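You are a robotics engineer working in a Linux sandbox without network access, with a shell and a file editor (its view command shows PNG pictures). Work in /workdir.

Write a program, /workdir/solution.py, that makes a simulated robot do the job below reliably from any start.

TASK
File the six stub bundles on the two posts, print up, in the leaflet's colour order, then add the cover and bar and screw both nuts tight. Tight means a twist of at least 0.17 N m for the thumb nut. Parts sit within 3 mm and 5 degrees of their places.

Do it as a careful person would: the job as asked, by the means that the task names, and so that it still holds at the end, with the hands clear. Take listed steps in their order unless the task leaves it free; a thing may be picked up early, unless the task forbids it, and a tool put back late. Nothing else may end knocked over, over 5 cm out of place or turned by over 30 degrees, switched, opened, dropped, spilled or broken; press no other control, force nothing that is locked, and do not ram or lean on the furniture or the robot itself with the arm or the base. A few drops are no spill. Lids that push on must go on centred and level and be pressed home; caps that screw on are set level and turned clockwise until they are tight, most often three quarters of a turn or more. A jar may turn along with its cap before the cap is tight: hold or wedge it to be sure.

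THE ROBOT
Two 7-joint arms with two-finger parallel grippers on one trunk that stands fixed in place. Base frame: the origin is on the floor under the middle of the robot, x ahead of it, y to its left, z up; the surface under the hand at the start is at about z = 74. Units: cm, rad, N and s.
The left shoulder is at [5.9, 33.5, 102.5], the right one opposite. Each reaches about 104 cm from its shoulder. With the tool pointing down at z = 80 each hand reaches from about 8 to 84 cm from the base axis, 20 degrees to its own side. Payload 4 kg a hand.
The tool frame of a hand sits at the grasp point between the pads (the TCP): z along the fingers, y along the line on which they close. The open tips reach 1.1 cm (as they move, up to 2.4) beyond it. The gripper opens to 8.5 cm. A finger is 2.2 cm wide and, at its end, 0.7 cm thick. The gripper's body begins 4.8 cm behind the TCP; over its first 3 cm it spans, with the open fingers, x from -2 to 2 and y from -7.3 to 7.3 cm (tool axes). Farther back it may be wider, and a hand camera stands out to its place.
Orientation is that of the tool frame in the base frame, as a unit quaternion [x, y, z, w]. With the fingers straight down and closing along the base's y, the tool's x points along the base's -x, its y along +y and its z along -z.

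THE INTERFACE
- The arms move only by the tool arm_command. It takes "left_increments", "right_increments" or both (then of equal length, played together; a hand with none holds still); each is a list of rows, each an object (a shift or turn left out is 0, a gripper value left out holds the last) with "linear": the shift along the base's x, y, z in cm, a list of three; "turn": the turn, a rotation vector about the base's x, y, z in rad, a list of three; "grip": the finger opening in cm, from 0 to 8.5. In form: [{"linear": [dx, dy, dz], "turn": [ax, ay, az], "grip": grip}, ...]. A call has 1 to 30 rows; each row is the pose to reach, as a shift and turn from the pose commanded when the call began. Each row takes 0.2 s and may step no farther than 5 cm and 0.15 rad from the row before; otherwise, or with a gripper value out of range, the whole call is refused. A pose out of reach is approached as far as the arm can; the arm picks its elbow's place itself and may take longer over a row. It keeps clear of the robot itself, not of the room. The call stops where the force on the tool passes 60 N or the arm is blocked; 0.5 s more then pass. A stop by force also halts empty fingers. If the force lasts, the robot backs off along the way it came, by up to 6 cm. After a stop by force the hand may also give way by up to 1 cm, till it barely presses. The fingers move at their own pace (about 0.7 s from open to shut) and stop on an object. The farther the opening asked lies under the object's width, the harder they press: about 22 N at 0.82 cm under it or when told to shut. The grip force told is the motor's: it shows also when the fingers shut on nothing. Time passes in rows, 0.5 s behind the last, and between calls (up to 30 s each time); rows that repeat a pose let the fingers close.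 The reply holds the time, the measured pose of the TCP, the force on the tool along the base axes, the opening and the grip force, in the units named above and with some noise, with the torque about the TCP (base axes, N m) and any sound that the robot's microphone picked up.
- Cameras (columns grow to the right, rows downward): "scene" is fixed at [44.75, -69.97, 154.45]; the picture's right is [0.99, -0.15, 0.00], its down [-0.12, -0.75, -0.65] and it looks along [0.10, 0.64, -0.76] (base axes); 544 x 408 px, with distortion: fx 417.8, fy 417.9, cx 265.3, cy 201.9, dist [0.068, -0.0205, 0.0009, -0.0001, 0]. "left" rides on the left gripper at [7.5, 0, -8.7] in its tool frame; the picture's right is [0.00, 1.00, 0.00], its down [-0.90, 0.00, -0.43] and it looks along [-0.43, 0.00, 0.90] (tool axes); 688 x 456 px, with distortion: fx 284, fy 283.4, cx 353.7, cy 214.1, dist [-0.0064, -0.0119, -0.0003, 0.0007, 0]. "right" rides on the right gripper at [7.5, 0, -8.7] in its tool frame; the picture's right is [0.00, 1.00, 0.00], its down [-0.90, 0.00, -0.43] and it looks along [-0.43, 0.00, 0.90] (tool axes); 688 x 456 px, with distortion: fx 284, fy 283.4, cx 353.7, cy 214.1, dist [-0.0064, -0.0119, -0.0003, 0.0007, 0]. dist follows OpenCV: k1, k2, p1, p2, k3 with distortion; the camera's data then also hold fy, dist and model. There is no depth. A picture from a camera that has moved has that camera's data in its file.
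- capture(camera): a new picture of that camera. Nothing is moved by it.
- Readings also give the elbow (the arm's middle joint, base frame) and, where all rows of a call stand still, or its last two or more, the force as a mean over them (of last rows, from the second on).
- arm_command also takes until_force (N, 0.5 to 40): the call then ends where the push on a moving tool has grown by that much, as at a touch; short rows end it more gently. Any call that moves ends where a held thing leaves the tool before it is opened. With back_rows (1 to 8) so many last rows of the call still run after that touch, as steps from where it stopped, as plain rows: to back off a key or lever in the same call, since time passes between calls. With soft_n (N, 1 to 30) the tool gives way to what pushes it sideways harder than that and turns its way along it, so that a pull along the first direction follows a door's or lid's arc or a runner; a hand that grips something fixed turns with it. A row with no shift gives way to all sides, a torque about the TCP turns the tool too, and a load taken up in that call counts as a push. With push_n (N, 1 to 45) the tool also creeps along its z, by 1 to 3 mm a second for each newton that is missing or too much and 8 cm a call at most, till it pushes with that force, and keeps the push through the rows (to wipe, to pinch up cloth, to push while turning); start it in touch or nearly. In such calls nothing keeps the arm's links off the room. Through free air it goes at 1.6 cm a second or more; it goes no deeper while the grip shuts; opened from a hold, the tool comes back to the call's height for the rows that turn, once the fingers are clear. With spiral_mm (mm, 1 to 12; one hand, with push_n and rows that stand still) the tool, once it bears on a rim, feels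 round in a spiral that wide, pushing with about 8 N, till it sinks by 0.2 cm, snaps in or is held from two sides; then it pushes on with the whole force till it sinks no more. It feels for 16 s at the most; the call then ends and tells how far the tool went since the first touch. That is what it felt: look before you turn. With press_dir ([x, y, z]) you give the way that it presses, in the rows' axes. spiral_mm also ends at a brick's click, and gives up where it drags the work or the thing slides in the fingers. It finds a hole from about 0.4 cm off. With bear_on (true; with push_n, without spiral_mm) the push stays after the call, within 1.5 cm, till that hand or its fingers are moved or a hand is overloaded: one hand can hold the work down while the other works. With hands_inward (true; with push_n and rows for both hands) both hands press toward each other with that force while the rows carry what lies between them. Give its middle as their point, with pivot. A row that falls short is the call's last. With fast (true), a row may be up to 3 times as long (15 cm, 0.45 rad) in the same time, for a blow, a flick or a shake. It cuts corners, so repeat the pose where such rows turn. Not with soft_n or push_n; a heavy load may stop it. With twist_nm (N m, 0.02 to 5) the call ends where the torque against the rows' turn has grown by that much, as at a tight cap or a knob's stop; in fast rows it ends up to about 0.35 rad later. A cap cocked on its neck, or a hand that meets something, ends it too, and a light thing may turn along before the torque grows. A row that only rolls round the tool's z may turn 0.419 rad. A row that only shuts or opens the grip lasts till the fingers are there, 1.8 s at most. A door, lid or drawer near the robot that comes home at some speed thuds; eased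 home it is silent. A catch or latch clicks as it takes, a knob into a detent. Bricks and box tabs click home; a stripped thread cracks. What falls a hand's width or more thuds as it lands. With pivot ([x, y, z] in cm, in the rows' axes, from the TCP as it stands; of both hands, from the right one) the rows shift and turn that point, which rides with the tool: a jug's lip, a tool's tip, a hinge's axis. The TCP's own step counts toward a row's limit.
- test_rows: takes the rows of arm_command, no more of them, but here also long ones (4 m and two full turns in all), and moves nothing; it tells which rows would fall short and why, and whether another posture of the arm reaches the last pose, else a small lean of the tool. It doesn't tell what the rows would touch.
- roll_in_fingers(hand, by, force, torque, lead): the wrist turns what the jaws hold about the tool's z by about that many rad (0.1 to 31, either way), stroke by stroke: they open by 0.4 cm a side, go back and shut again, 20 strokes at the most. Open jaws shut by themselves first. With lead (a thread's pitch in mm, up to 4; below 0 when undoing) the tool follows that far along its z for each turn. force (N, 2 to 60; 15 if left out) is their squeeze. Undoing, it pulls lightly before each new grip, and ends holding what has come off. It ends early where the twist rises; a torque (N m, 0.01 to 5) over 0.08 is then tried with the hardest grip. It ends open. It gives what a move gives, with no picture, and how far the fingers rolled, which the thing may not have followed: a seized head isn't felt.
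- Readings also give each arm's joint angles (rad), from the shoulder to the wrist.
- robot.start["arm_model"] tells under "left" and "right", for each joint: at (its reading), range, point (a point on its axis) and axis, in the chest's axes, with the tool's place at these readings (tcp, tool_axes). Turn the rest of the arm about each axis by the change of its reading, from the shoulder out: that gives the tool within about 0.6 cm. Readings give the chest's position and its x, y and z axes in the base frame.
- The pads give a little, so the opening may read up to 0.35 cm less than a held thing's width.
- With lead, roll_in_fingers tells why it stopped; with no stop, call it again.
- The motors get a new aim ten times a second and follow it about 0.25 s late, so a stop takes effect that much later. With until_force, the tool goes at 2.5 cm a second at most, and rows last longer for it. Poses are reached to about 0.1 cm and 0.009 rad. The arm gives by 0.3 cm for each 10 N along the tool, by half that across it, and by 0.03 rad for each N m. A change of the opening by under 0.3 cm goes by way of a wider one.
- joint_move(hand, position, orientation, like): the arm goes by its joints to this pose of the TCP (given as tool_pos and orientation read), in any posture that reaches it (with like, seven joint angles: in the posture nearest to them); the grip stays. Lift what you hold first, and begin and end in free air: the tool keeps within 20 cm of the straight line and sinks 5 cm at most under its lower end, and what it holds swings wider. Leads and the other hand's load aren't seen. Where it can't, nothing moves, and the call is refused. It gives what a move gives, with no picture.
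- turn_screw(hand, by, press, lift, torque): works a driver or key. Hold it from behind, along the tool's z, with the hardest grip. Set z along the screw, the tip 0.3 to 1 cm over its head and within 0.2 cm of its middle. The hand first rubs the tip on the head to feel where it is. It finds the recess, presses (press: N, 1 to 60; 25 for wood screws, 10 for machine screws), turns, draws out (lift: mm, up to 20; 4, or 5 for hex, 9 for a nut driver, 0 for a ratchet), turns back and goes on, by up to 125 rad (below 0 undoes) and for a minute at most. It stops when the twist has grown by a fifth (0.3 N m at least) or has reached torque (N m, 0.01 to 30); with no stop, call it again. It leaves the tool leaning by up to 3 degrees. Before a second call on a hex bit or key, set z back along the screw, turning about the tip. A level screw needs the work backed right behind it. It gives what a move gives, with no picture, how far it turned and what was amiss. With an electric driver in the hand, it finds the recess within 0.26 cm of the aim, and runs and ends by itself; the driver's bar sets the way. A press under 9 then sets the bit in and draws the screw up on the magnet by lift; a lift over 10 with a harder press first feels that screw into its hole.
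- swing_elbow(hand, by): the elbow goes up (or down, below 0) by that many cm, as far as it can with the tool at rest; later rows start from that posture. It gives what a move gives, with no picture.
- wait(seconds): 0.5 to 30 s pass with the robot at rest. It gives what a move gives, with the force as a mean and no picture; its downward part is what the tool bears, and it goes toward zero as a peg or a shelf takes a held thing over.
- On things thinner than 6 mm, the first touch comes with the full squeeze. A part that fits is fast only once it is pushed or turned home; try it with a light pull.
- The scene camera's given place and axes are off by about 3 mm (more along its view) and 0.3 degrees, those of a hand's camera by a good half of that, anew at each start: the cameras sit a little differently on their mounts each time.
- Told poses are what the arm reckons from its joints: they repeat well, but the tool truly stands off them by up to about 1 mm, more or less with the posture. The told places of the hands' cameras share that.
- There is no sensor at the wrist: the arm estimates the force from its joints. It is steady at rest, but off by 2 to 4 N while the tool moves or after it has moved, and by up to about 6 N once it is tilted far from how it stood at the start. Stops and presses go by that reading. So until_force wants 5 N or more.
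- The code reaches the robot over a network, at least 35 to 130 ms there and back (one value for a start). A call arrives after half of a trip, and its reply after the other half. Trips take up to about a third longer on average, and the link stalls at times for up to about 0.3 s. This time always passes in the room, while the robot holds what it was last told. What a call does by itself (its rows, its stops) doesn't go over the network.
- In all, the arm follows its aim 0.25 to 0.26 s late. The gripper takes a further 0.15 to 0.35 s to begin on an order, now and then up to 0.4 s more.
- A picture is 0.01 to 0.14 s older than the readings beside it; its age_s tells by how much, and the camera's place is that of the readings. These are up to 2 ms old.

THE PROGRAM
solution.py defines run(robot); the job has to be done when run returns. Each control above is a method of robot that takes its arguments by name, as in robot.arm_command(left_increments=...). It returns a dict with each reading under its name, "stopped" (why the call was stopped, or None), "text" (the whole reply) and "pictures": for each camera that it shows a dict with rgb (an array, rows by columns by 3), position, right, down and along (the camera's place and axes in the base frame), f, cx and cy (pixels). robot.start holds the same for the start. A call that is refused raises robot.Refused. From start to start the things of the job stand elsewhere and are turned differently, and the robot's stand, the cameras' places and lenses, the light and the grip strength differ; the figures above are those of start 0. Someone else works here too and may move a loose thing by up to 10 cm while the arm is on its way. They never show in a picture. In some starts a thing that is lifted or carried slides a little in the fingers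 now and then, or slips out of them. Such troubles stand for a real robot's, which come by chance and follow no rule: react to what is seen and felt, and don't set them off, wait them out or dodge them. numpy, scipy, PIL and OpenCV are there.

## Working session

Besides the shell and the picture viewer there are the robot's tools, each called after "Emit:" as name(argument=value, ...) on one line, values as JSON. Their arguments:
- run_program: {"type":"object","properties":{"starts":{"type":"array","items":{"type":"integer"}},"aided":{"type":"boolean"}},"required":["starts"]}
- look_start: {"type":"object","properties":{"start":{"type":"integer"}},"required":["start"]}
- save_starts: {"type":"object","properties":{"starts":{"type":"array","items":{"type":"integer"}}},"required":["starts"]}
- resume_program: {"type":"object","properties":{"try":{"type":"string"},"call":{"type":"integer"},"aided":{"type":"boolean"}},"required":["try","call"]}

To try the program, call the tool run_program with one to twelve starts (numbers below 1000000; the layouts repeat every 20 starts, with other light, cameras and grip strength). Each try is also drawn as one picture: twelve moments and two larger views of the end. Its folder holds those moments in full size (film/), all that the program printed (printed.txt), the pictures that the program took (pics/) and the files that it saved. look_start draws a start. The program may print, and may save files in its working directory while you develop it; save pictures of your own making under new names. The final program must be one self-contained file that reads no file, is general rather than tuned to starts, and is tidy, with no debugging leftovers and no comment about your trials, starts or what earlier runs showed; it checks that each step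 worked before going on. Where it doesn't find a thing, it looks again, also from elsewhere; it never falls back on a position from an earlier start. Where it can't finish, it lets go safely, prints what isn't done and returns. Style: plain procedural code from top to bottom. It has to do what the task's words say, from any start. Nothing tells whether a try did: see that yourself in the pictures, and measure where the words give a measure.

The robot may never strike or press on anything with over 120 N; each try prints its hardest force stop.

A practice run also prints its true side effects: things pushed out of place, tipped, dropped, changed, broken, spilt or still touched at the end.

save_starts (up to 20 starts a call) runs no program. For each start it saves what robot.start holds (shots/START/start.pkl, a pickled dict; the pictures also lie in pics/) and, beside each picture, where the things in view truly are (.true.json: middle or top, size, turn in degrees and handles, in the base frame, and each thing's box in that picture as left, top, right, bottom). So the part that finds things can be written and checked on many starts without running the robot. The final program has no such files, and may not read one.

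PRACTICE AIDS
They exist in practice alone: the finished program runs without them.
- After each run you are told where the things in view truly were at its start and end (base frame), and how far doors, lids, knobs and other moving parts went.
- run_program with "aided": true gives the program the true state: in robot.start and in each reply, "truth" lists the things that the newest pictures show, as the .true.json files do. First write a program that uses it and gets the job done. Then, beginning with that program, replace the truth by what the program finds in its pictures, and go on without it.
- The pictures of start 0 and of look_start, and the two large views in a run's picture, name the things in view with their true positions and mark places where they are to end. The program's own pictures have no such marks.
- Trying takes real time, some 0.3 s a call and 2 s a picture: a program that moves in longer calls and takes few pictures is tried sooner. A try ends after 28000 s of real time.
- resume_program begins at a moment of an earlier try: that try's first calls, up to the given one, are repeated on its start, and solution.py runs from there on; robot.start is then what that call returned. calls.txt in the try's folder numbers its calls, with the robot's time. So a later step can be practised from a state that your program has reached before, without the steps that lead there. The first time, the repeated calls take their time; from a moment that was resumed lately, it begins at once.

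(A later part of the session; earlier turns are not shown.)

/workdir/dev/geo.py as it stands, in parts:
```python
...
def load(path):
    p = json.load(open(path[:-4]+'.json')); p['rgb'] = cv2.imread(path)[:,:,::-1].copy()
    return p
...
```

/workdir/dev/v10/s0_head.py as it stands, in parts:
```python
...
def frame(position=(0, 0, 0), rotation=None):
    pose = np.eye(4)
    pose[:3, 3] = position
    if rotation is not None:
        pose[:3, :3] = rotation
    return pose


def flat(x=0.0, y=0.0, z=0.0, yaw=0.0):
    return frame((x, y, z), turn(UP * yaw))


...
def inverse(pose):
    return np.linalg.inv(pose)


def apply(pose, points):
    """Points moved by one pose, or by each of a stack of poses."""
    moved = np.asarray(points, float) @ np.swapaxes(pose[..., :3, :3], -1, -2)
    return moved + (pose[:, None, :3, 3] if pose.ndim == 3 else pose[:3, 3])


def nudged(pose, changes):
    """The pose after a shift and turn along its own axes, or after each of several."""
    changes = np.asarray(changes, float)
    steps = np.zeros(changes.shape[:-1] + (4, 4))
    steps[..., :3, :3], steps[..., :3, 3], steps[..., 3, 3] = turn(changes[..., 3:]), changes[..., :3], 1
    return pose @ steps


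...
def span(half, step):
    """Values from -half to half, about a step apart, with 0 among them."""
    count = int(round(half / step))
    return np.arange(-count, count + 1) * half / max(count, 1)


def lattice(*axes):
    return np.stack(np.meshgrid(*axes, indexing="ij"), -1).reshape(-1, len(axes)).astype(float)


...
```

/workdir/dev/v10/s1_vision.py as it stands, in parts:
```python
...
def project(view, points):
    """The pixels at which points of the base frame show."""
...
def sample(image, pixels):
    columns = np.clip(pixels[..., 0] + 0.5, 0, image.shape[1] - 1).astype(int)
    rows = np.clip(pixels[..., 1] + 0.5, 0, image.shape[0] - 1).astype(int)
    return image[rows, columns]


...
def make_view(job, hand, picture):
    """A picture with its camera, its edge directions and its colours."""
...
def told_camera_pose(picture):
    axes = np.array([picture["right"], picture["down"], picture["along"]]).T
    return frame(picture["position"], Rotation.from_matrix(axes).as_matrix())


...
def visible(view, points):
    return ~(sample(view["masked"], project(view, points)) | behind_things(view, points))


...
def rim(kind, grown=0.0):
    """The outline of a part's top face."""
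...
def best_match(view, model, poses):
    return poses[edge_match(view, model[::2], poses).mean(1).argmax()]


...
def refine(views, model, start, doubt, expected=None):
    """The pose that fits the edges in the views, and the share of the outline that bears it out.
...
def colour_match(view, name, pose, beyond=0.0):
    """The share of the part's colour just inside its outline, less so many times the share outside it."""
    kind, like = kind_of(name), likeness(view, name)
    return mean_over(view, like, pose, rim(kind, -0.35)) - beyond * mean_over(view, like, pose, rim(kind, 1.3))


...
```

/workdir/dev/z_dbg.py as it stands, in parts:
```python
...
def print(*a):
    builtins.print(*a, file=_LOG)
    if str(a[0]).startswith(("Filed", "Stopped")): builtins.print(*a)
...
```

View /workdir/runs/032_start232/film.png

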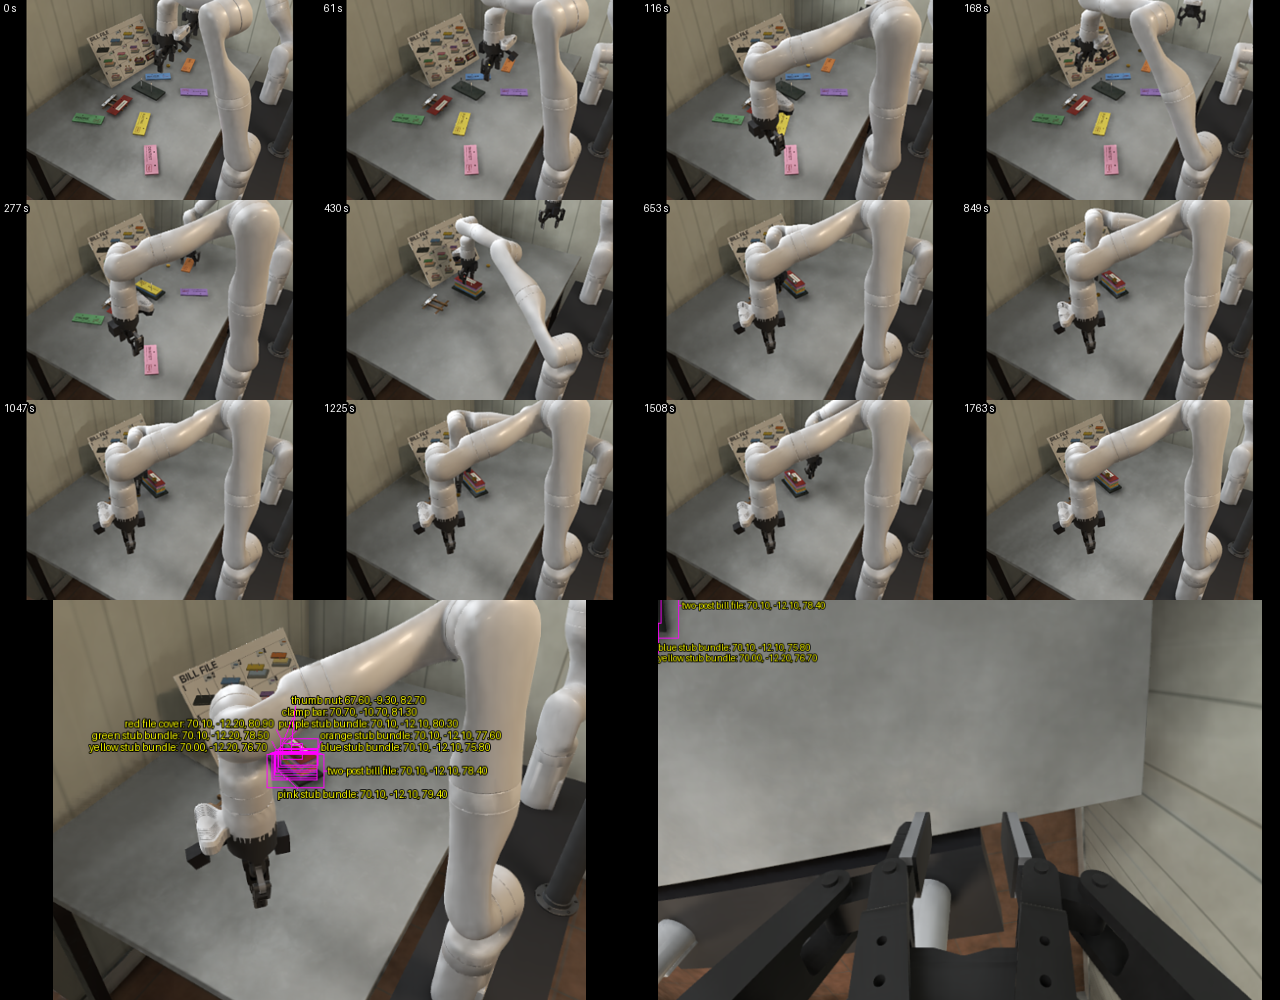

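```bash
cd /workdir/runs/032_start232; ls; ls pics | wc -l; ls pics | tail -30 | tr '\n' ' '; head -5 calls.txt; cat pics/$(ls pics | grep json | tail -1); ls ../../dev/off.py && cat ../../dev/off.py | head -60
```

```text
calls.txt
film
film.png
pics
printed.txt
solution.py
614
927_right.json 927_right.png 929_right.json 929_right.png 931_right.json 931_right.png 933_right.json 933_right.png 942_right.json 942_right.png 945_right.json 945_right.png 955_right.json 955_right.png 962_right.json 962_right.png 964_right.json 964_right.png 967_right.json 967_right.png 969_right.json 969_right.png 971_right.json 971_right.png 980_right.json 980_right.png 983_right.json 983_right.png 993_right.json 993_right.png 1 2.8 s arm_command
2 4.8 s arm_command
3 4.8 s capture
4 8.6 s arm_command
5 8.7 s capture
{"position": [75.12, -7.68, 93.08], "right": [0.4984, -0.8669, 0.0022], "down": [-0.7797, -0.4472, 0.4384], "along": [-0.3791, -0.2202, -0.8988], "f": 284.0, "cx": 353.7, "cy": 214.1, "fy": 283.4, "dist": [-0.0064, -0.0119, -0.0003, 0.0007, 0], "model": "radial", "age_s": 0.051}../../dev/off.py
import json, pickle, glob, os, sys, time
for f in sorted(glob.glob('/workdir/dev/s[0-9]_*.py')): exec(compile(open(f).read(), f, 'exec'))
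np.set_printoptions(precision=2, suppress=True, linewidth=200)
def tool_from(d, h): return frame(d[h+'_tool_pos'], Rotation.from_quat(d[h+'_orientation']).as_matrix())
def fake_job(d):
    return {'now': dict(d), 'table': 74.0, 'correction': {h: np.zeros(9) for h in SIDE}, 'mount': {h: inverse(tool_from(d,h)) @ told_camera_pose(d['pictures'][h]) for h in SIDE}, 'things': {}, 'stack': []}
NAMES = {'two':'file','red':'cover','cla':'bar','thu':'nut','blu':'blue','yel':'yellow','ora':'orange','gre':'green','pin':'pink','pur':'purple','cov':'rest','fil':'leaflet'}
def truth_of(s):
    T = {}
    for c in ['scene','left','right']:
        for t in json.load(open(f'/workdir/shots/{s%20}/pics/000_{c}.true.json'))['things']:
            n = NAMES[t['name'][:3]]
            T[(n, tuple(t['centre']))] = flat(t['centre'][0], t['centre'][1], 75.4 if n=='file' else t['foot_top_z'][1], np.radians(t['yaw']))
    return [(k[0], v) for k, v in T.items()]
def draw(view, items, scale=1):
    im = cv2.resize(np.ascontiguousarray(view['lens']['rgb'][:,:,::-1]), None, fx=scale, fy=scale, interpolation=cv2.INTER_CUBIC)
    m = cv2.resize(view['masked'].astype(np.uint8), None, fx=scale, fy=scale, interpolation=cv2.INTER_NEAREST)
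    cv2.drawContours(im, cv2.findContours(m, cv2.RETR_LIST, cv2.CHAIN_APPROX_SIMPLE)[0], -1, (255,128,0), 1)
    for model, pose, text in items:
        X = apply(pose, model[:, :3]); px = (project(view, X)+0.5)*scale-0.5
        for q, v in zip(px, visible(view, X)):
            if v: cv2.circle(im, (int(q[0]*16), int(q[1]*16)), 14, (0,255,0), -1, cv2.LINE_AA, 4)
        cv2.putText(im, text, tuple(np.clip(px.mean(0),-9999,9999).astype(int).tolist()), 0, 0.45, (0,0,255), 1)
    return im
def tile(ims, cols):
    H=max(i.shape[0] for i in ims);W=max(i.shape[1] for i in ims); M=np.zeros((-(-len(ims)//cols)*H,cols*W,3),np.uint8)
    for k,i in enumerate(ims): M[k//cols*H:k//cols*H+i.shape[0],k%cols*W:k%cols*W+i.shape[1]]=i
    return M
def load_view(run, n):
    d=pickle.load(open(glob.glob(f'/workdir/runs/{run:03d}_*/view_{n:03d}.pkl')[0],'rb')); job=d['job']; job['now']=d['now']; job['truth']=d['truth']
    return job, d['hand'], make_view(job,d['hand'],d['picture'])
def P(pose): return "(%.2f %.2f %.2f y%.1f t%.1f)" % (*pose[:3, 3], np.degrees(yaw_of(pose)), np.degrees(tilt_of(pose)))
def lv(run, n):
    d=pickle.load(open(f'/workdir/runs/{run}/view_{n:03d}.pkl','rb')); job=d['job']; job['now']=d['now']; job['truth']=d['truth']
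    return job, d['hand'], make_view(job,d['hand'],d['picture'])
def drops():
    import re
    out=[]
    for s in (0,16,7,13,19):
        L=[l for l in open(f'/workdir/runs/009_start{s}/printed.txt') if 'DROPPED' in l or 'TRUTH' in l]
        for i,l in enumerate(L):
            m=re.match(r'\[(\d+) .*DROPPED (.*) \(',l)
            if m: out.append((f'009_start{s}',int(m[1]),m[2],L[i+(2 if m[2]=='second nut' else 1)].split('TRUTH')[1].strip()))
    return out
```

```bash
cd /workdir/runs/032_start232; python - <<'EOF'
import glob,json,re,cv2,numpy as np
fs=sorted(glob.glob('pics/*_right.png'),key=lambda f:int(re.findall(r'(\d+)_',f)[0]))
rows=[]
for f in fs:
    n=int(re.findall(r'(\d+)_',f)[0])
    if n<230: continue
    j=json.load(open(f[:-3]+'json'))
    rows.append((n,j['position'],j['along'],j['right']))
for r in rows[:45]: print(r)
ims=[]
for n,*_ in rows[:30]:
    im=cv2.imread('pics/%03d_right.png'%n); im=cv2.resize(im,None,fx=0.45,fy=0.45,interpolation=cv2.INTER_AREA); cv2.putText(im,str(n),(5,20),0,0.7,(0,0,255),2); ims.append(im)
cv2.imwrite('/tmp/m232.png',np.vstack([np.hstack(ims[i:i+5]) for i in range(0,30,5)]))
EOF
```

```text
(266, [49.47, -14.51, 90.61], [-0.3817, -0.1978, -0.9028], [0.4587, -0.8886, 0.0008])
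(271, [49.41, -14.34, 84.73], [-0.3777, -0.2019, -0.9037], [0.4671, -0.8842, 0.0024])
(274, [69.69, -18.17, 95.26], [-0.427, 0.058, -0.9024], [-0.1338, -0.991, -0.0005])
(282, [73.02, -7.68, 95.07], [-0.4215, 0.0594, -0.9048], [-0.1414, -0.99, 0.0008])
(346, [75.14, -33.33, 91.06], [-0.4291, -0.004, -0.9033], [0.0039, -1.0, 0.0026])
(351, [75.07, -33.55, 85.24], [-0.4297, 0.0012, -0.903], [0.0018, -1.0, -0.0021])
(354, [66.8, -10.26, 95.38], [-0.4012, -0.1707, -0.9], [0.3894, -0.9211, 0.0011])
(368, [76.1, -2.57, 92.71], [-0.3967, -0.1663, -0.9027], [0.3875, -0.9219, -0.0004])
(377, [68.95, -3.51, 96.94], [-0.3265, -0.2852, -0.9011], [0.6481, -0.7616, 0.0062])
(380, [59.1, -15.05, 103.95], [-0.3425, -0.2658, -0.9011], [0.6013, -0.799, 0.0071])
(382, [52.86, -3.17, 100.99], [-0.327, -0.2841, -0.9013], [0.6542, -0.7563, 0.001])
(384, [68.18, -25.18, 101.02], [-0.3737, -0.2113, -0.9031], [0.4882, -0.8728, 0.0021])
(386, [64.68, -11.38, 91.09], [-0.3513, -0.2465, -0.9033], [0.5755, -0.8179, -0.0007])
(395, [64.68, -11.5, 85.23], [-0.3549, -0.2453, -0.9022], [0.5737, -0.819, -0.0029])
(398, [66.77, -13.31, 95.47], [-0.3594, -0.2377, -0.9025], [0.5546, -0.8321, -0.0016])
(411, [74.98, -5.5, 93.05], [-0.353, -0.2428, -0.9036], [0.5648, -0.8252, 0.0011])
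(418, [68.44, -6.82, 97.01], [-0.3387, -0.2662, -0.9025], [0.6193, -0.7851, -0.0009])
(420, [59.23, -17.15, 103.91], [-0.3545, -0.2489, -0.9013], [0.5733, -0.8194, 0.0008])
(422, [53.47, -5.0, 100.91], [-0.3415, -0.2693, -0.9005], [0.6234, -0.7819, -0.0026])
(424, [67.73, -27.77, 101.01], [-0.3869, -0.186, -0.9031], [0.4306, -0.9025, 0.0015])
(426, [65.11, -14.89, 91.13], [-0.3929, -0.1785, -0.9021], [0.4138, -0.9104, -0.0002])
(436, [65.08, -14.87, 85.21], [-0.3932, -0.1781, -0.9021], [0.4136, -0.9104, -0.0006])
(439, [62.34, -6.65, 95.38], [-0.36, -0.2415, -0.9011], [0.5487, -0.836, 0.0047])
(449, [68.94, -2.63, 92.94], [-0.366, -0.2402, -0.8991], [0.5464, -0.8375, 0.0014])
(456, [68.47, -7.06, 97.0], [-0.3395, -0.2611, -0.9037], [0.5974, -0.802, 0.0072])
(459, [59.33, -17.13, 104.06], [-0.3623, -0.2317, -0.9028], [0.536, -0.8443, 0.0015])
(461, [54.27, -4.69, 100.98], [-0.3521, -0.2479, -0.9025], [0.5748, -0.8183, 0.0006])
(463, [66.96, -28.45, 100.99], [-0.4008, -0.1566, -0.9027], [0.3618, -0.9323, 0.001])
(465, [65.9, -17.44, 91.04], [-0.4317, -0.0309, -0.9014], [0.0675, -0.9977, 0.0018])
(474, [65.87, -17.27, 85.19], [-0.4332, -0.0316, -0.9008], [0.0679, -0.9977, 0.0023])
(477, [64.6, -13.88, 95.38], [-0.4357, -0.0451, -0.899], [0.0827, -0.9966, 0.01])
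(487, [76.06, -9.32, 93.15], [-0.4312, -0.0412, -0.9014], [0.0862, -0.9963, 0.0043])
(495, [69.12, -10.24, 97.07], [-0.4289, 0.0322, -0.9027], [-0.072, -0.9974, -0.0013])
(497, [69.54, 0.13, 103.95], [-0.4306, -0.0412, -0.9016], [0.097, -0.9953, -0.0009])
(499, [69.45, 12.13, 101.81], [-0.3694, -0.0043, -0.9292], [0.1117, -0.9929, -0.0398])
(501, [71.88, -13.22, 101.05], [-0.4282, 0.0251, -0.9033], [-0.0562, -0.9985, -0.001])
(503, [74.68, 3.44, 91.09], [-0.3775, -0.2119, -0.9014], [0.4869, -0.8734, 0.0013])
(514, [74.59, 3.58, 85.22], [-0.379, -0.2171, -0.8995], [0.4933, -0.8699, 0.0021])
(517, [61.96, -6.85, 95.53], [-0.3599, -0.2455, -0.9001], [0.5675, -0.8234, -0.0023])
(528, [68.46, -2.7, 92.93], [-0.3585, -0.2507, -0.8992], [0.5717, -0.8205, 0.0008])
(535, [68.62, -8.13, 97.06], [-0.3939, -0.1766, -0.902], [0.4085, -0.9127, 0.0004])
(537, [69.33, 0.88, 103.91], [-0.3687, -0.23, -0.9007], [0.5162, -0.8565, 0.0074])
(539, [65.28, 13.52, 101.08], [-0.3666, -0.2215, -0.9037], [0.5142, -0.8578, 0.0017])
(541, [76.76, -10.68, 100.9], [-0.4053, -0.1476, -0.9022], [0.344, -0.939, -0.001])
(543, [74.36, 4.41, 91.09], [-0.3446, -0.251, -0.9046], [0.583, -0.8124, 0.0034])
```

View /tmp/m232.png

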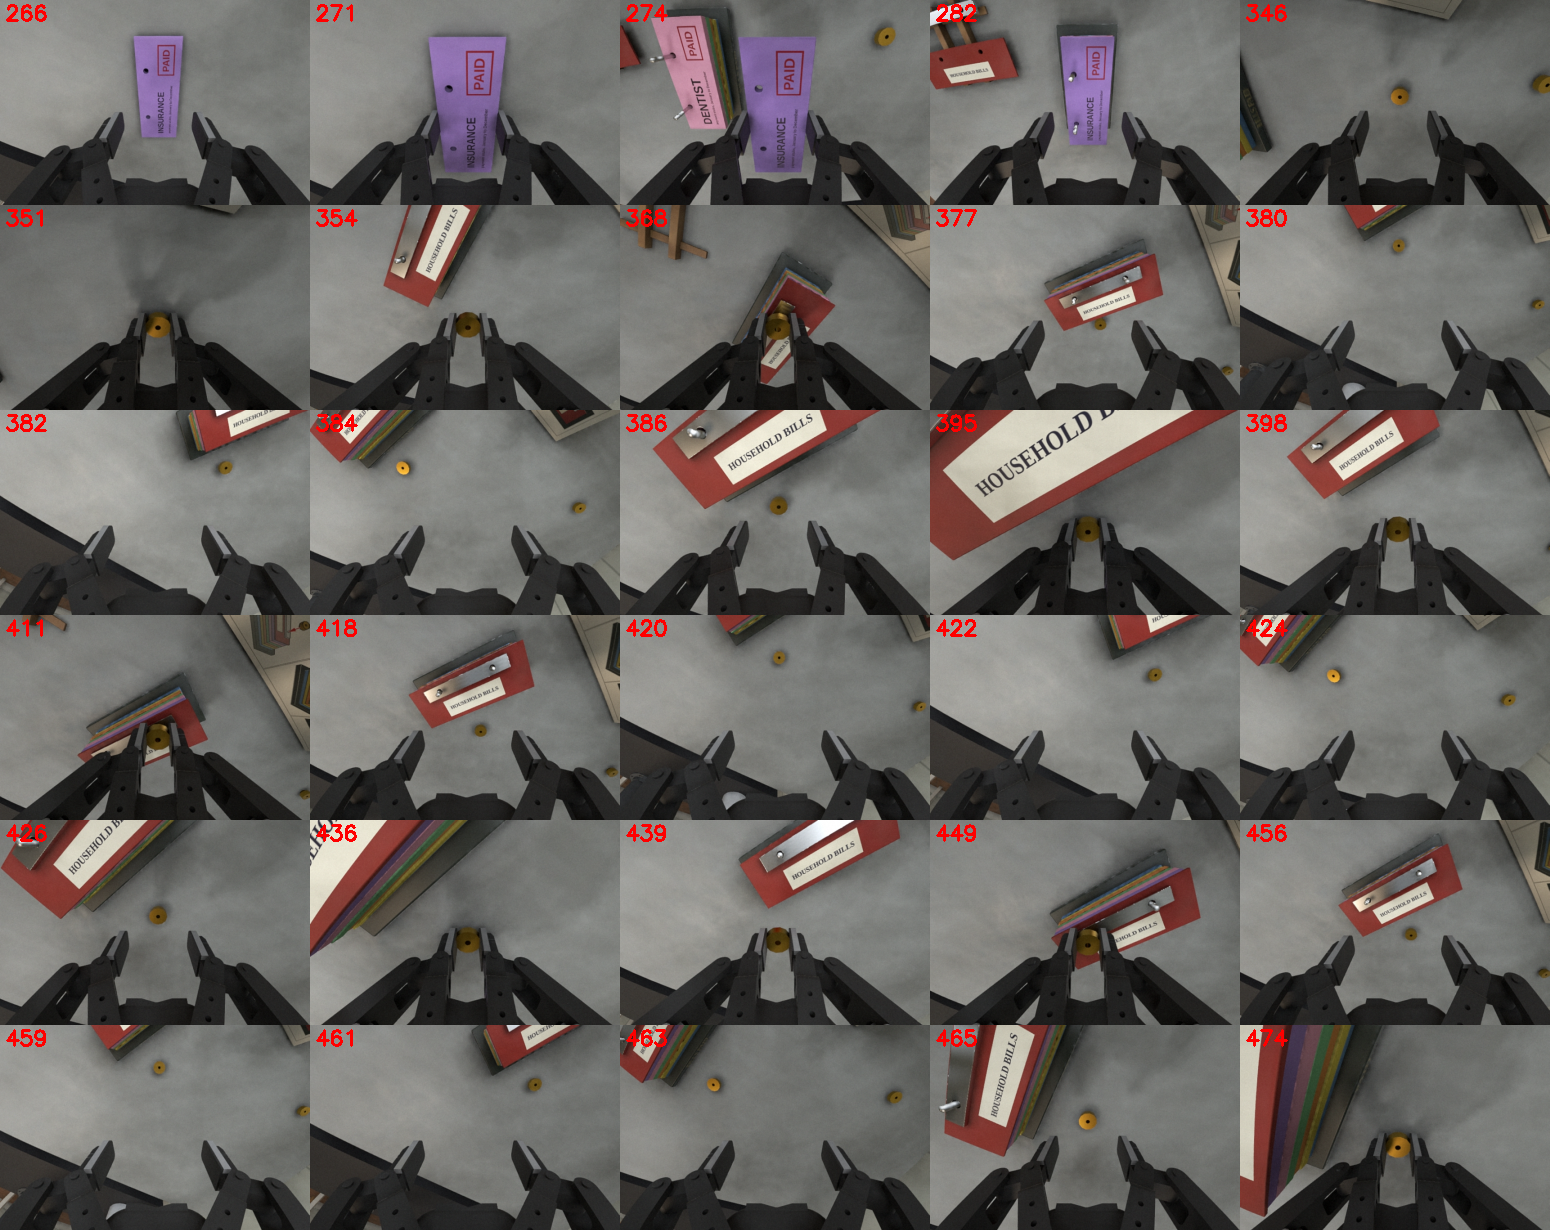

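```bash
cd /workdir/runs/032_start232; python - <<'EOF'
import glob,json,re,cv2,numpy as np
fs=sorted(glob.glob('pics/*_right.png'),key=lambda f:int(re.findall(r'(\d+)_',f)[0]))
rows=[]
for f in fs:
    n=int(re.findall(r'(\d+)_',f)[0])
    if n<340: continue
    j=json.load(open(f[:-3]+'json'))
    rows.append((n,j['position'],j['along'],j['right']))
tri=[]
for i,r in enumerate(rows):
    if 92.3<r[1][2]<93.6: tri.append([rows[i-2][0],rows[i-1][0],r[0]])
print(tri)
ims=[]
for t in tri[:12]:
    for n in t:
        im=cv2.imread('pics/%03d_right.png'%n)[215:315,310:392]; im=cv2.resize(np.clip(im*1.6,0,255).astype(np.uint8),None,fx=3,fy=3,interpolation=cv2.INTER_CUBIC); cv2.putText(im,str(n),(5,20),0,0.7,(0,0,255),2)
        for y in (75,165): cv2.line(im,(0,y),(40,y),(0,255,0),1); cv2.line(im,(206,y),(246,y),(0,255,0),1)
        ims.append(im)
cv2.imwrite('/tmp/m232.png',np.vstack([np.hstack(ims[i:i+6]) for i in range(0,24,6)]))
for r in rows[-30:]: print(r)
EOF
tail -40 calls.txt | tr '\n' ';'
```

```text
[[351, 354, 368], [395, 398, 411], [436, 439, 449], [474, 477, 487], [514, 517, 528], [553, 556, 568], [596, 612, 619], [629, 632, 643], [668, 671, 682], [707, 710, 722], [749, 752, 763], [788, 791, 802], [827, 830, 842], [867, 870, 878], [904, 907, 918], [942, 945, 955], [980, 983, 993], [1017, 1020, 1029], [1053, 1056, 1066], [1091, 1094, 1106], [1130, 1133, 1145], [1170, 1173, 1187], [1211, 1215, 1225], [1251, 1254, 1266], [1291, 1294, 1304], [1328, 1331, 1341], [1368, 1371, 1382], [1406, 1409, 1416]]
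(1277, [57.28, -6.2, 101.02], [-0.3941, -0.1665, -0.9039], [0.3796, -0.9251, 0.005])
(1279, [63.75, -32.49, 101.07], [-0.4251, -0.0379, -0.9044], [0.0921, -0.9958, -0.0016])
(1281, [65.87, -19.31, 91.06], [-0.4289, -0.0362, -0.9026], [0.0825, -0.9966, 0.0007])
(1291, [65.76, -19.35, 85.21], [-0.4287, -0.0284, -0.903], [0.0793, -0.9969, -0.0063])
(1294, [63.53, -7.24, 95.43], [-0.4331, 0.0254, -0.9011], [-0.042, -0.9991, -0.0081])
(1304, [75.18, -12.22, 93.03], [-0.4226, 0.0272, -0.906], [-0.0452, -0.999, -0.0089])
(1311, [68.29, -10.61, 97.0], [-0.4264, -0.0569, -0.9028], [0.1216, -0.9926, 0.0051])
(1313, [59.5, -19.82, 104.01], [-0.4286, -0.0041, -0.9035], [-0.0016, -1.0, 0.0053])
(1315, [62.82, -6.94, 100.94], [-0.4335, 0.0125, -0.9011], [-0.0282, -0.9996, -0.0004])
(1317, [59.06, -33.68, 101.01], [-0.4162, 0.1102, -0.9026], [-0.2504, -0.9682, -0.0026])
(1319, [65.73, -19.39, 91.14], [-0.4263, -0.0318, -0.9041], [0.0745, -0.9972, -0.0])
(1328, [65.74, -19.3, 85.22], [-0.4301, -0.0337, -0.9021], [0.0791, -0.9969, -0.0005])
(1331, [63.09, -15.49, 95.52], [-0.4299, 0.031, -0.9023], [-0.0625, -0.9981, -0.0045])
(1341, [75.26, -12.49, 92.68], [-0.4302, 0.0221, -0.9025], [-0.0583, -0.9983, 0.0033])
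(1350, [68.25, -11.01, 96.98], [-0.4279, -0.035, -0.9031], [0.0816, -0.9967, -0.0])
(1352, [55.48, -17.98, 104.04], [-0.4282, -0.0103, -0.9036], [0.0221, -0.9997, 0.0009])
(1354, [58.61, -4.99, 100.96], [-0.4328, 0.0005, -0.9015], [-0.0082, -1.0, 0.0033])
(1357, [55.11, -31.73, 101.03], [-0.4142, 0.1095, -0.9036], [-0.2552, -0.9669, -0.0002])
(1359, [62.3, -17.76, 91.04], [-0.4307, -0.0186, -0.9022], [0.0442, -0.999, -0.0005])
(1368, [62.25, -17.56, 85.21], [-0.427, -0.0278, -0.9038], [0.0446, -0.9989, 0.0097])
(1371, [61.74, -18.86, 95.48], [-0.4275, -0.0261, -0.9037], [0.0351, -0.9993, 0.0123])
(1382, [73.02, -16.69, 93.04], [-0.4278, -0.0232, -0.9036], [0.0323, -0.9994, 0.0103])
(1389, [66.61, -14.9, 96.97], [-0.4313, 0.0046, -0.9022], [-0.0046, -1.0, -0.0029])
(1391, [73.52, -10.06, 103.98], [-0.4308, -0.0047, -0.9024], [0.0168, -0.9998, -0.0028])
(1393, [75.13, 2.29, 101.57], [-0.3827, 0.0218, -0.9236], [0.0079, -0.9996, -0.0269])
(1395, [74.26, -23.6, 101.05], [-0.4233, 0.0708, -0.9032], [-0.17, -0.9855, 0.0024])
(1397, [78.73, -6.43, 91.2], [-0.374, -0.2116, -0.903], [0.4891, -0.8722, 0.0018])
(1406, [78.63, -6.37, 85.26], [-0.3706, -0.2136, -0.9039], [0.4917, -0.8707, 0.0041])
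(1409, [63.72, -18.74, 95.46], [-0.367, -0.2228, -0.9031], [0.5163, -0.8564, 0.0016])
(1416, [71.73, -13.38, 93.13], [-0.3624, -0.2256, -0.9044], [0.5113, -0.8594, 0.0095])
1323 1709.9 s arm_command;1324 1712.1 s arm_command;1325 1712.1 s capture;1326 1713.8 s arm_command;1327 1713.9 s capture;1328 1715.5 s arm_command;1329 1715.5 s capture;1330 1717.8 s arm_command;1331 1717.9 s capture;1332 1721.0 s arm_command;1333 1721.1 s capture;1334 1723.6 s arm_command;1335 1724.6 s arm_command;1336 1726.3 s arm_command;1337 1727.8 s arm_command;1338 1729.6 s arm_command;1339 1732.5 s arm_command;1340 1733.3 s arm_command;1341 1734.5 s arm_command;1342 1734.5 s capture;1343 1735.8 s arm_command;1344 1738.3 s arm_command;1345 1738.4 s capture;1346 1739.9 s arm_command;1347 1740.9 s arm_command;1348 1741.9 s arm_command;1349 1744.2 s arm_command;1350 1745.2 s arm_command;1351 1746.9 s arm_command;1352 1747.0 s capture;1353 1748.1 s arm_command;1354 1750.6 s arm_command;1355 1751.6 s arm_command;1356 1752.8 s arm_command;1357 1753.8 s arm_command;1358 1755.7 s arm_command;1359 1756.8 s arm_command;1360 1758.4 s arm_command;1361 1759.4 s arm_command;1362 1763.1 s arm_command;
```

View /tmp/m232.png

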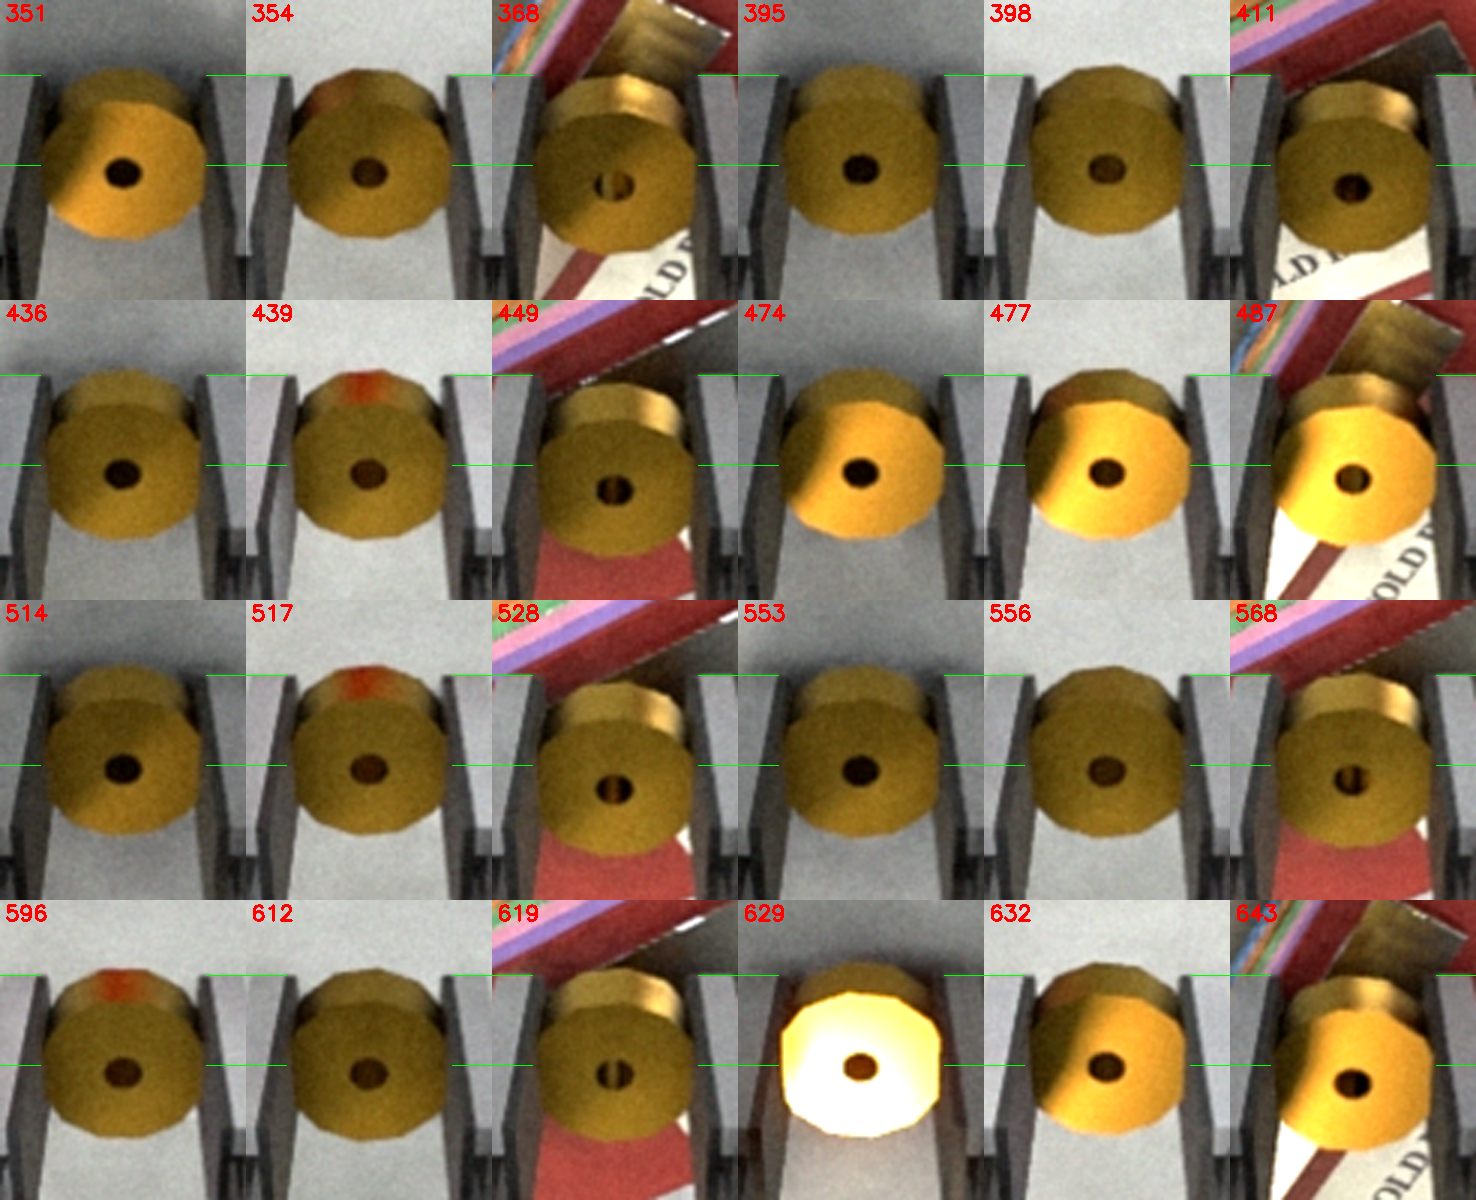

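```bash
cd /workdir/runs; cat > ../dev/t29.py <<'EOF'
import glob,json,re,sys,numpy as np
def pics(run):
    fs=sorted(glob.glob(f'/workdir/runs/{run}/pics/*.json'),key=lambda f:int(re.findall(r'/(\d+)_[a-z]+\.json',f)[0]))
    fs=[f for f in fs if '/000_' not in f]
    caps=[(int(l.split()[0]),float(l.split()[1])) for l in open(f'/workdir/runs/{run}/calls.txt') if 'capture' in l]
    assert len(fs)==len(caps),(len(fs),len(caps))
    return [(c,t,f[:-4]+'png',json.load(open(f))) for (c,t),f in zip(caps,fs)]
if __name__=='__main__':
  for run in sorted(glob.glob('/workdir/runs/%s_start*'%sys.argv[1])):
    run=run.split('/')[-1]; P=pics(run); out=[]
    for i,(c,t,f,j) in enumerate(P):
        if 92.0<j['position'][2]<93.7 and i>30 and P[i-1][3]['position'][2]>94.5 and P[i-1][3]['position'][2]<96.3: out.append('%d:%d(%.2f)'%(c,c-P[i-1][0],j['position'][2]))
    print(run,' '.join(out))
EOF
python ../dev/t29.py 032; sed -n 335,375p 032_start232/calls.txt | tr '\n' ';'
```

```text
032_start232 302:18(92.87) 327:13(92.71) 368:12(93.05) 405:10(92.94) 442:10(93.15) 481:10(92.93) 520:12(93.07) 569:6(93.11) 593:11(92.99) 631:11(93.00) 670:12(93.10) 710:11(92.97) 748:11(93.26) 787:12(93.07) 822:8(93.12) 861:10(93.00) 898:10(93.03) 935:10(93.08) 970:8(93.08) 1007:10(93.06) 1046:12(93.00) 1085:12(93.17) 1126:14(93.10) 1163:10(93.23) 1204:12(92.95) 1241:10(93.03) 1278:10(92.68) 1318:11(93.04) 1352:7(93.13)
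032_start233 242:5(93.01) 262:7(92.69)
032_start234 238:2(92.29) 279:6(93.05) 372:5(93.12)
032_start235 323:6(93.27) 362:7(92.91)
032_start236 193:2(92.29) 225:5(93.08) 243:5(93.19)
032_start237 342:5(93.23) 361:5(93.12)
032_start238 176:2(93.21) 204:2(93.61) 250:6(93.14) 276:13(93.08)
032_start239 231:2(92.35) 287:7(93.23) 308:8(93.15)
032_start43023 377:3(92.52) 431:5(93.29) 450:5(93.18)
032_start512340 349:3(92.18) 400:2(92.59) 456:8(93.29) 476:7(93.33)
032_start88881 232:3(92.20) 303:11(93.15) 321:5(92.61)
032_start909102 230:3(92.42) 323:7(93.06) 342:6(93.03)
335 528.0 s arm_command;336 528.1 s capture;337 530.2 s arm_command;338 530.2 s capture;339 531.7 s arm_command;340 531.8 s capture;341 534.0 s arm_command;342 534.1 s capture;343 536.2 s arm_command;344 536.2 s capture;345 538.0 s arm_command;346 539.0 s arm_command;347 540.7 s arm_command;348 541.5 s arm_command;349 542.5 s arm_command;350 545.4 s arm_command;351 546.2 s arm_command;352 548.1 s arm_command;353 548.1 s capture;354 549.4 s arm_command;355 550.6 s arm_command;356 550.7 s capture;357 552.2 s arm_command;358 553.2 s arm_command;359 555.4 s arm_command;360 556.6 s arm_command;361 557.6 s arm_command;362 558.4 s arm_command;363 559.4 s arm_command;364 560.2 s arm_command;365 561.2 s arm_command;366 562.0 s arm_command;367 563.0 s arm_command;368 563.0 s capture;369 564.1 s arm_command;370 566.3 s arm_command;371 568.7 s arm_command;372 570.1 s arm_command;373 571.1 s arm_command;374 572.5 s arm_command;375 572.6 s capture;
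```

```bash
cd /workdir/dev; cat > t30.py <<'EOF'
import sys,cv2,numpy as np
from t29 import pics
run,a,b=sys.argv[1],int(sys.argv[2]),int(sys.argv[3]); k=float(sys.argv[4]) if sys.argv[4:] else 0.33
ims=[]
for c,t,f,j in pics(run):
    if a<=c<=b:
        im=cv2.resize(cv2.imread(f),None,fx=k,fy=k,interpolation=cv2.INTER_AREA); cv2.putText(im,'%d %s'%(c,f.split('_')[-1][0]),(5,18),0,0.6,(0,0,255),2); ims.append(im)
cols=int(1600/(688*k))
while len(ims)%cols: ims.append(ims[0]*0)
cv2.imwrite('/tmp/m.png',np.vstack([np.hstack(ims[i:i+cols]) for i in range(0,len(ims),cols)]))
print(len(ims))
EOF
python t30.py 032_start512340 160 300; cp /tmp/m.png /tmp/m1.png; python t30.py 032_start234 295 375
```

```text
49
21
```

View /tmp/m1.png

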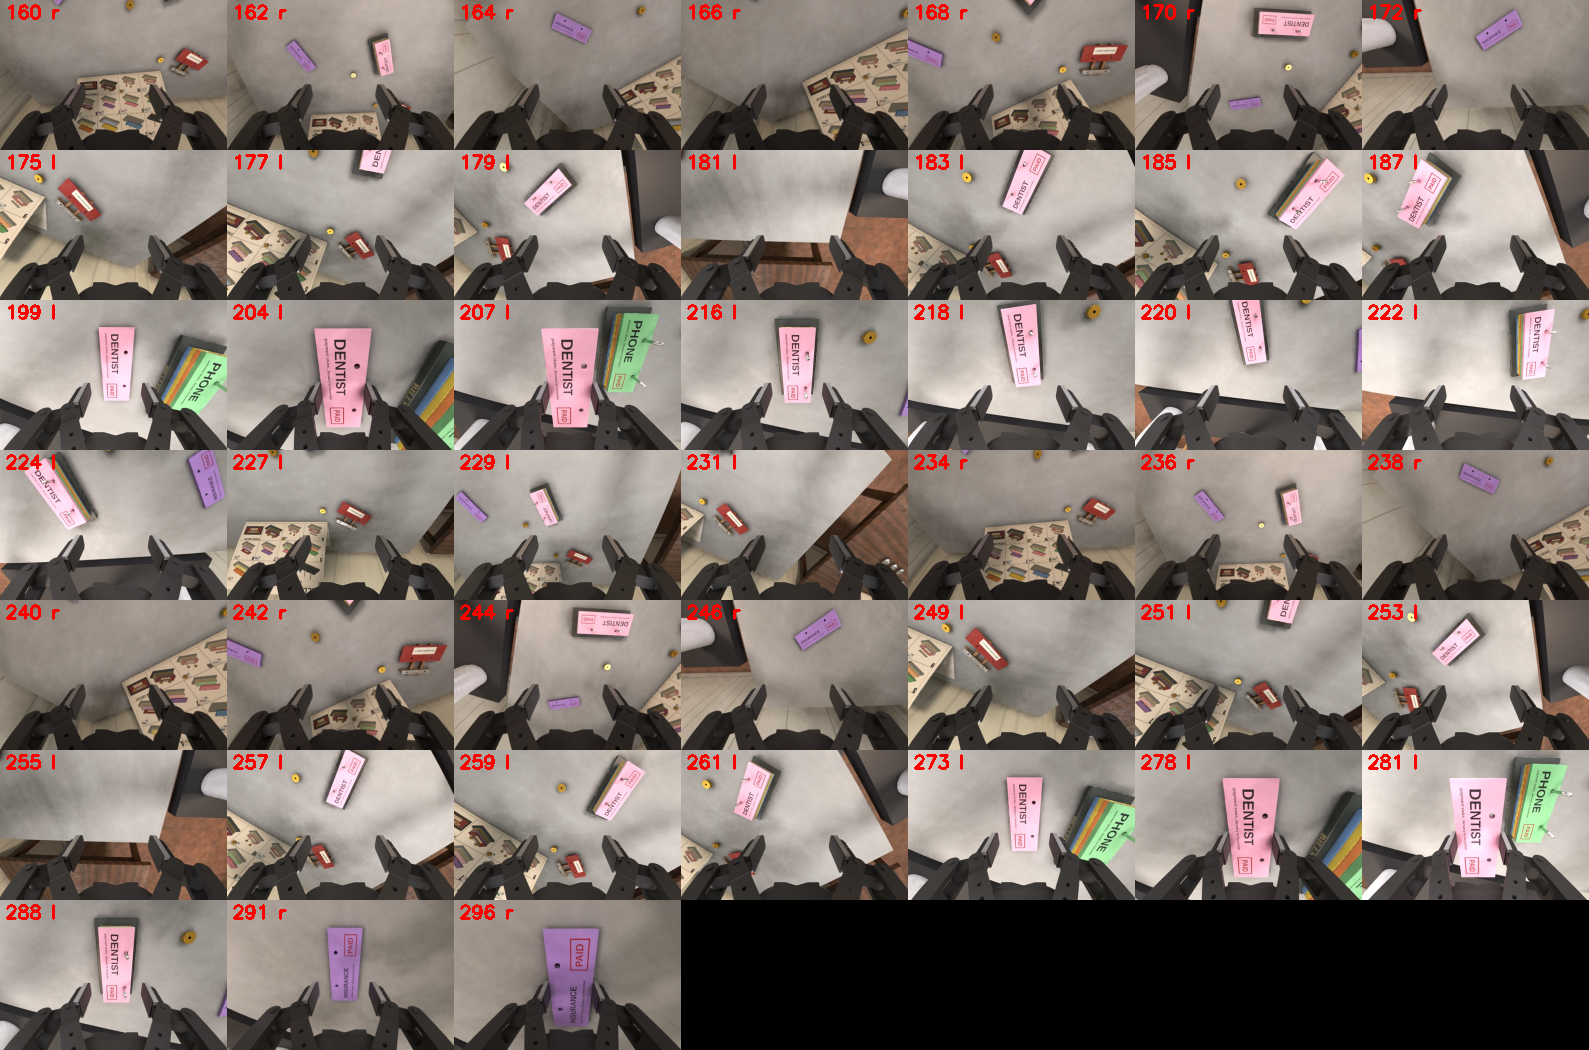

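View /tmp/m.png

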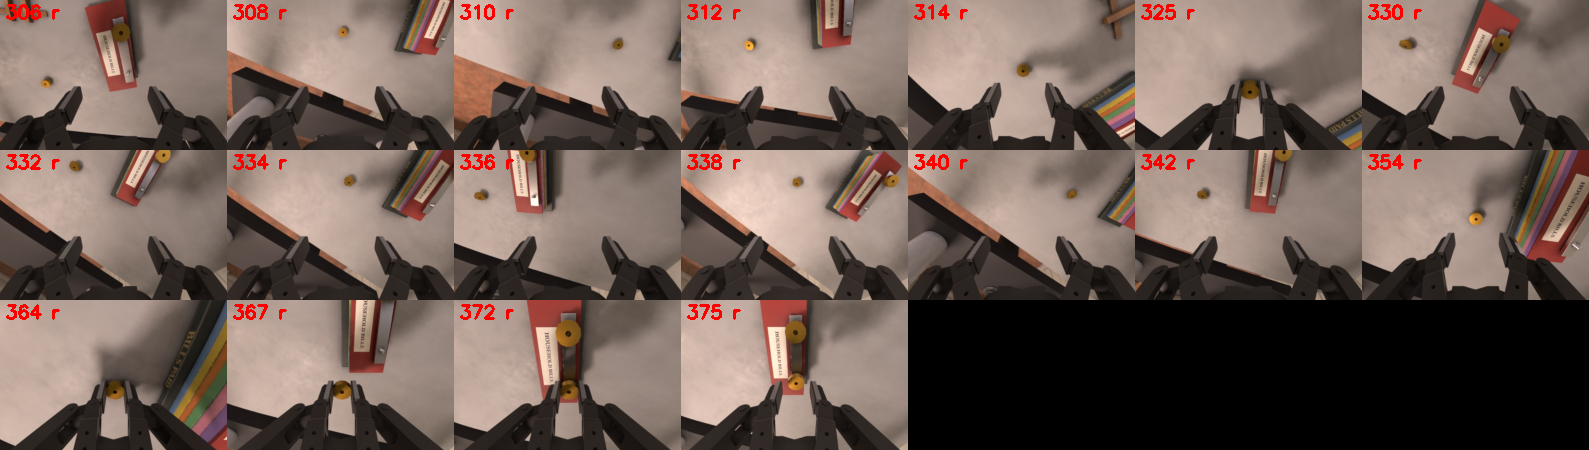

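```bash
cd /workdir/dev; cat > t31.py <<'EOF'
exec(open('off.py').read())
from t29 import pics
def view_of(f,j,opening):
    pic=dict(j,rgb=cv2.imread(f)[:,:,::-1])
    cam=told_camera_pose(pic)
    mount=frame((7.5,0,-8.7),Rotation.from_matrix(np.array([[0,1,0],[-0.903,0,-0.43],[-0.43,0,0.903]]).T).as_matrix())
    T=cam@inverse(mount)
    job={'now':{'left_tool_pos':T[:3,3],'left_orientation':Rotation.from_matrix(T[:3,:3]).as_quat(),'left_width':opening},'table':74.0,'mount':{'left':mount},'correction':{'left':np.zeros(9)}}
    return job,make_view(job,'left',pic)
if __name__=='__main__':
  for c,t,f,j in pics('032_start512340'):
    if c in (142,144,216,218,288) or 138<c<146:
        job,v=view_of(f,j,8.5)
        pose=flat(45.7,3.1,79.9,np.radians(-161))
        model=rim('bundle')
        start = best_match(v, model, nudged(pose, lattice(span(0.6, 0.1), span(0.6, 0.1), [0], [0], [0], [0])))
        p,s=refine([v],model,start,[0.3,0.3,0.3,0.01,0.01,0.05])
        X=apply(p,rim('bundle',-0.35)[:,:3]); px=project(v,X)[visible(v,X)]
        print(c,'support %.2f'%s,'colour %.2f'%colour_match(v,'pink',p),np.percentile(sample(v['hsv'],px),[5,50,95],axis=0).T.tolist().__repr__()[:0],'hue',np.percentile(sample(v['hsv'],px)[:,0],[5,25,50,95]),'sat',np.percentile(sample(v['hsv'],px)[:,1],[5,25,50,95]),'rgb',np.percentile(sample(v['rgb'],px),[5,50,95],axis=0).round())
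EOF
python t31.py
```

```text
141 support 0.89 colour 0.00  hue [ 86.03 125.36 127.51 130.92] sat [0.05 0.27 0.3  0.34] rgb [[ 69.  70.  61.]
 [157. 214. 154.]
 [193. 255. 188.]]
216 support 0.96 colour 0.54  hue [283.99 301.73 309.12 331.81] sat [0.12 0.13 0.15 0.26] rgb [[251. 179. 200.]
 [255. 209. 229.]
 [255. 222. 242.]]
218 support 1.00 colour 0.46  hue [256.53 263.4  288.28 328.85] sat [0.11 0.12 0.13 0.24] rgb [[254. 186. 208.]
 [255. 218. 240.]
 [255. 237. 255.]]
288 support 0.97 colour 0.87  hue [301.52 315.27 320.12 332.4 ] sat [0.12 0.16 0.18 0.26] rgb [[240. 170. 191.]
 [255. 201. 221.]
 [255. 214. 234.]]
```

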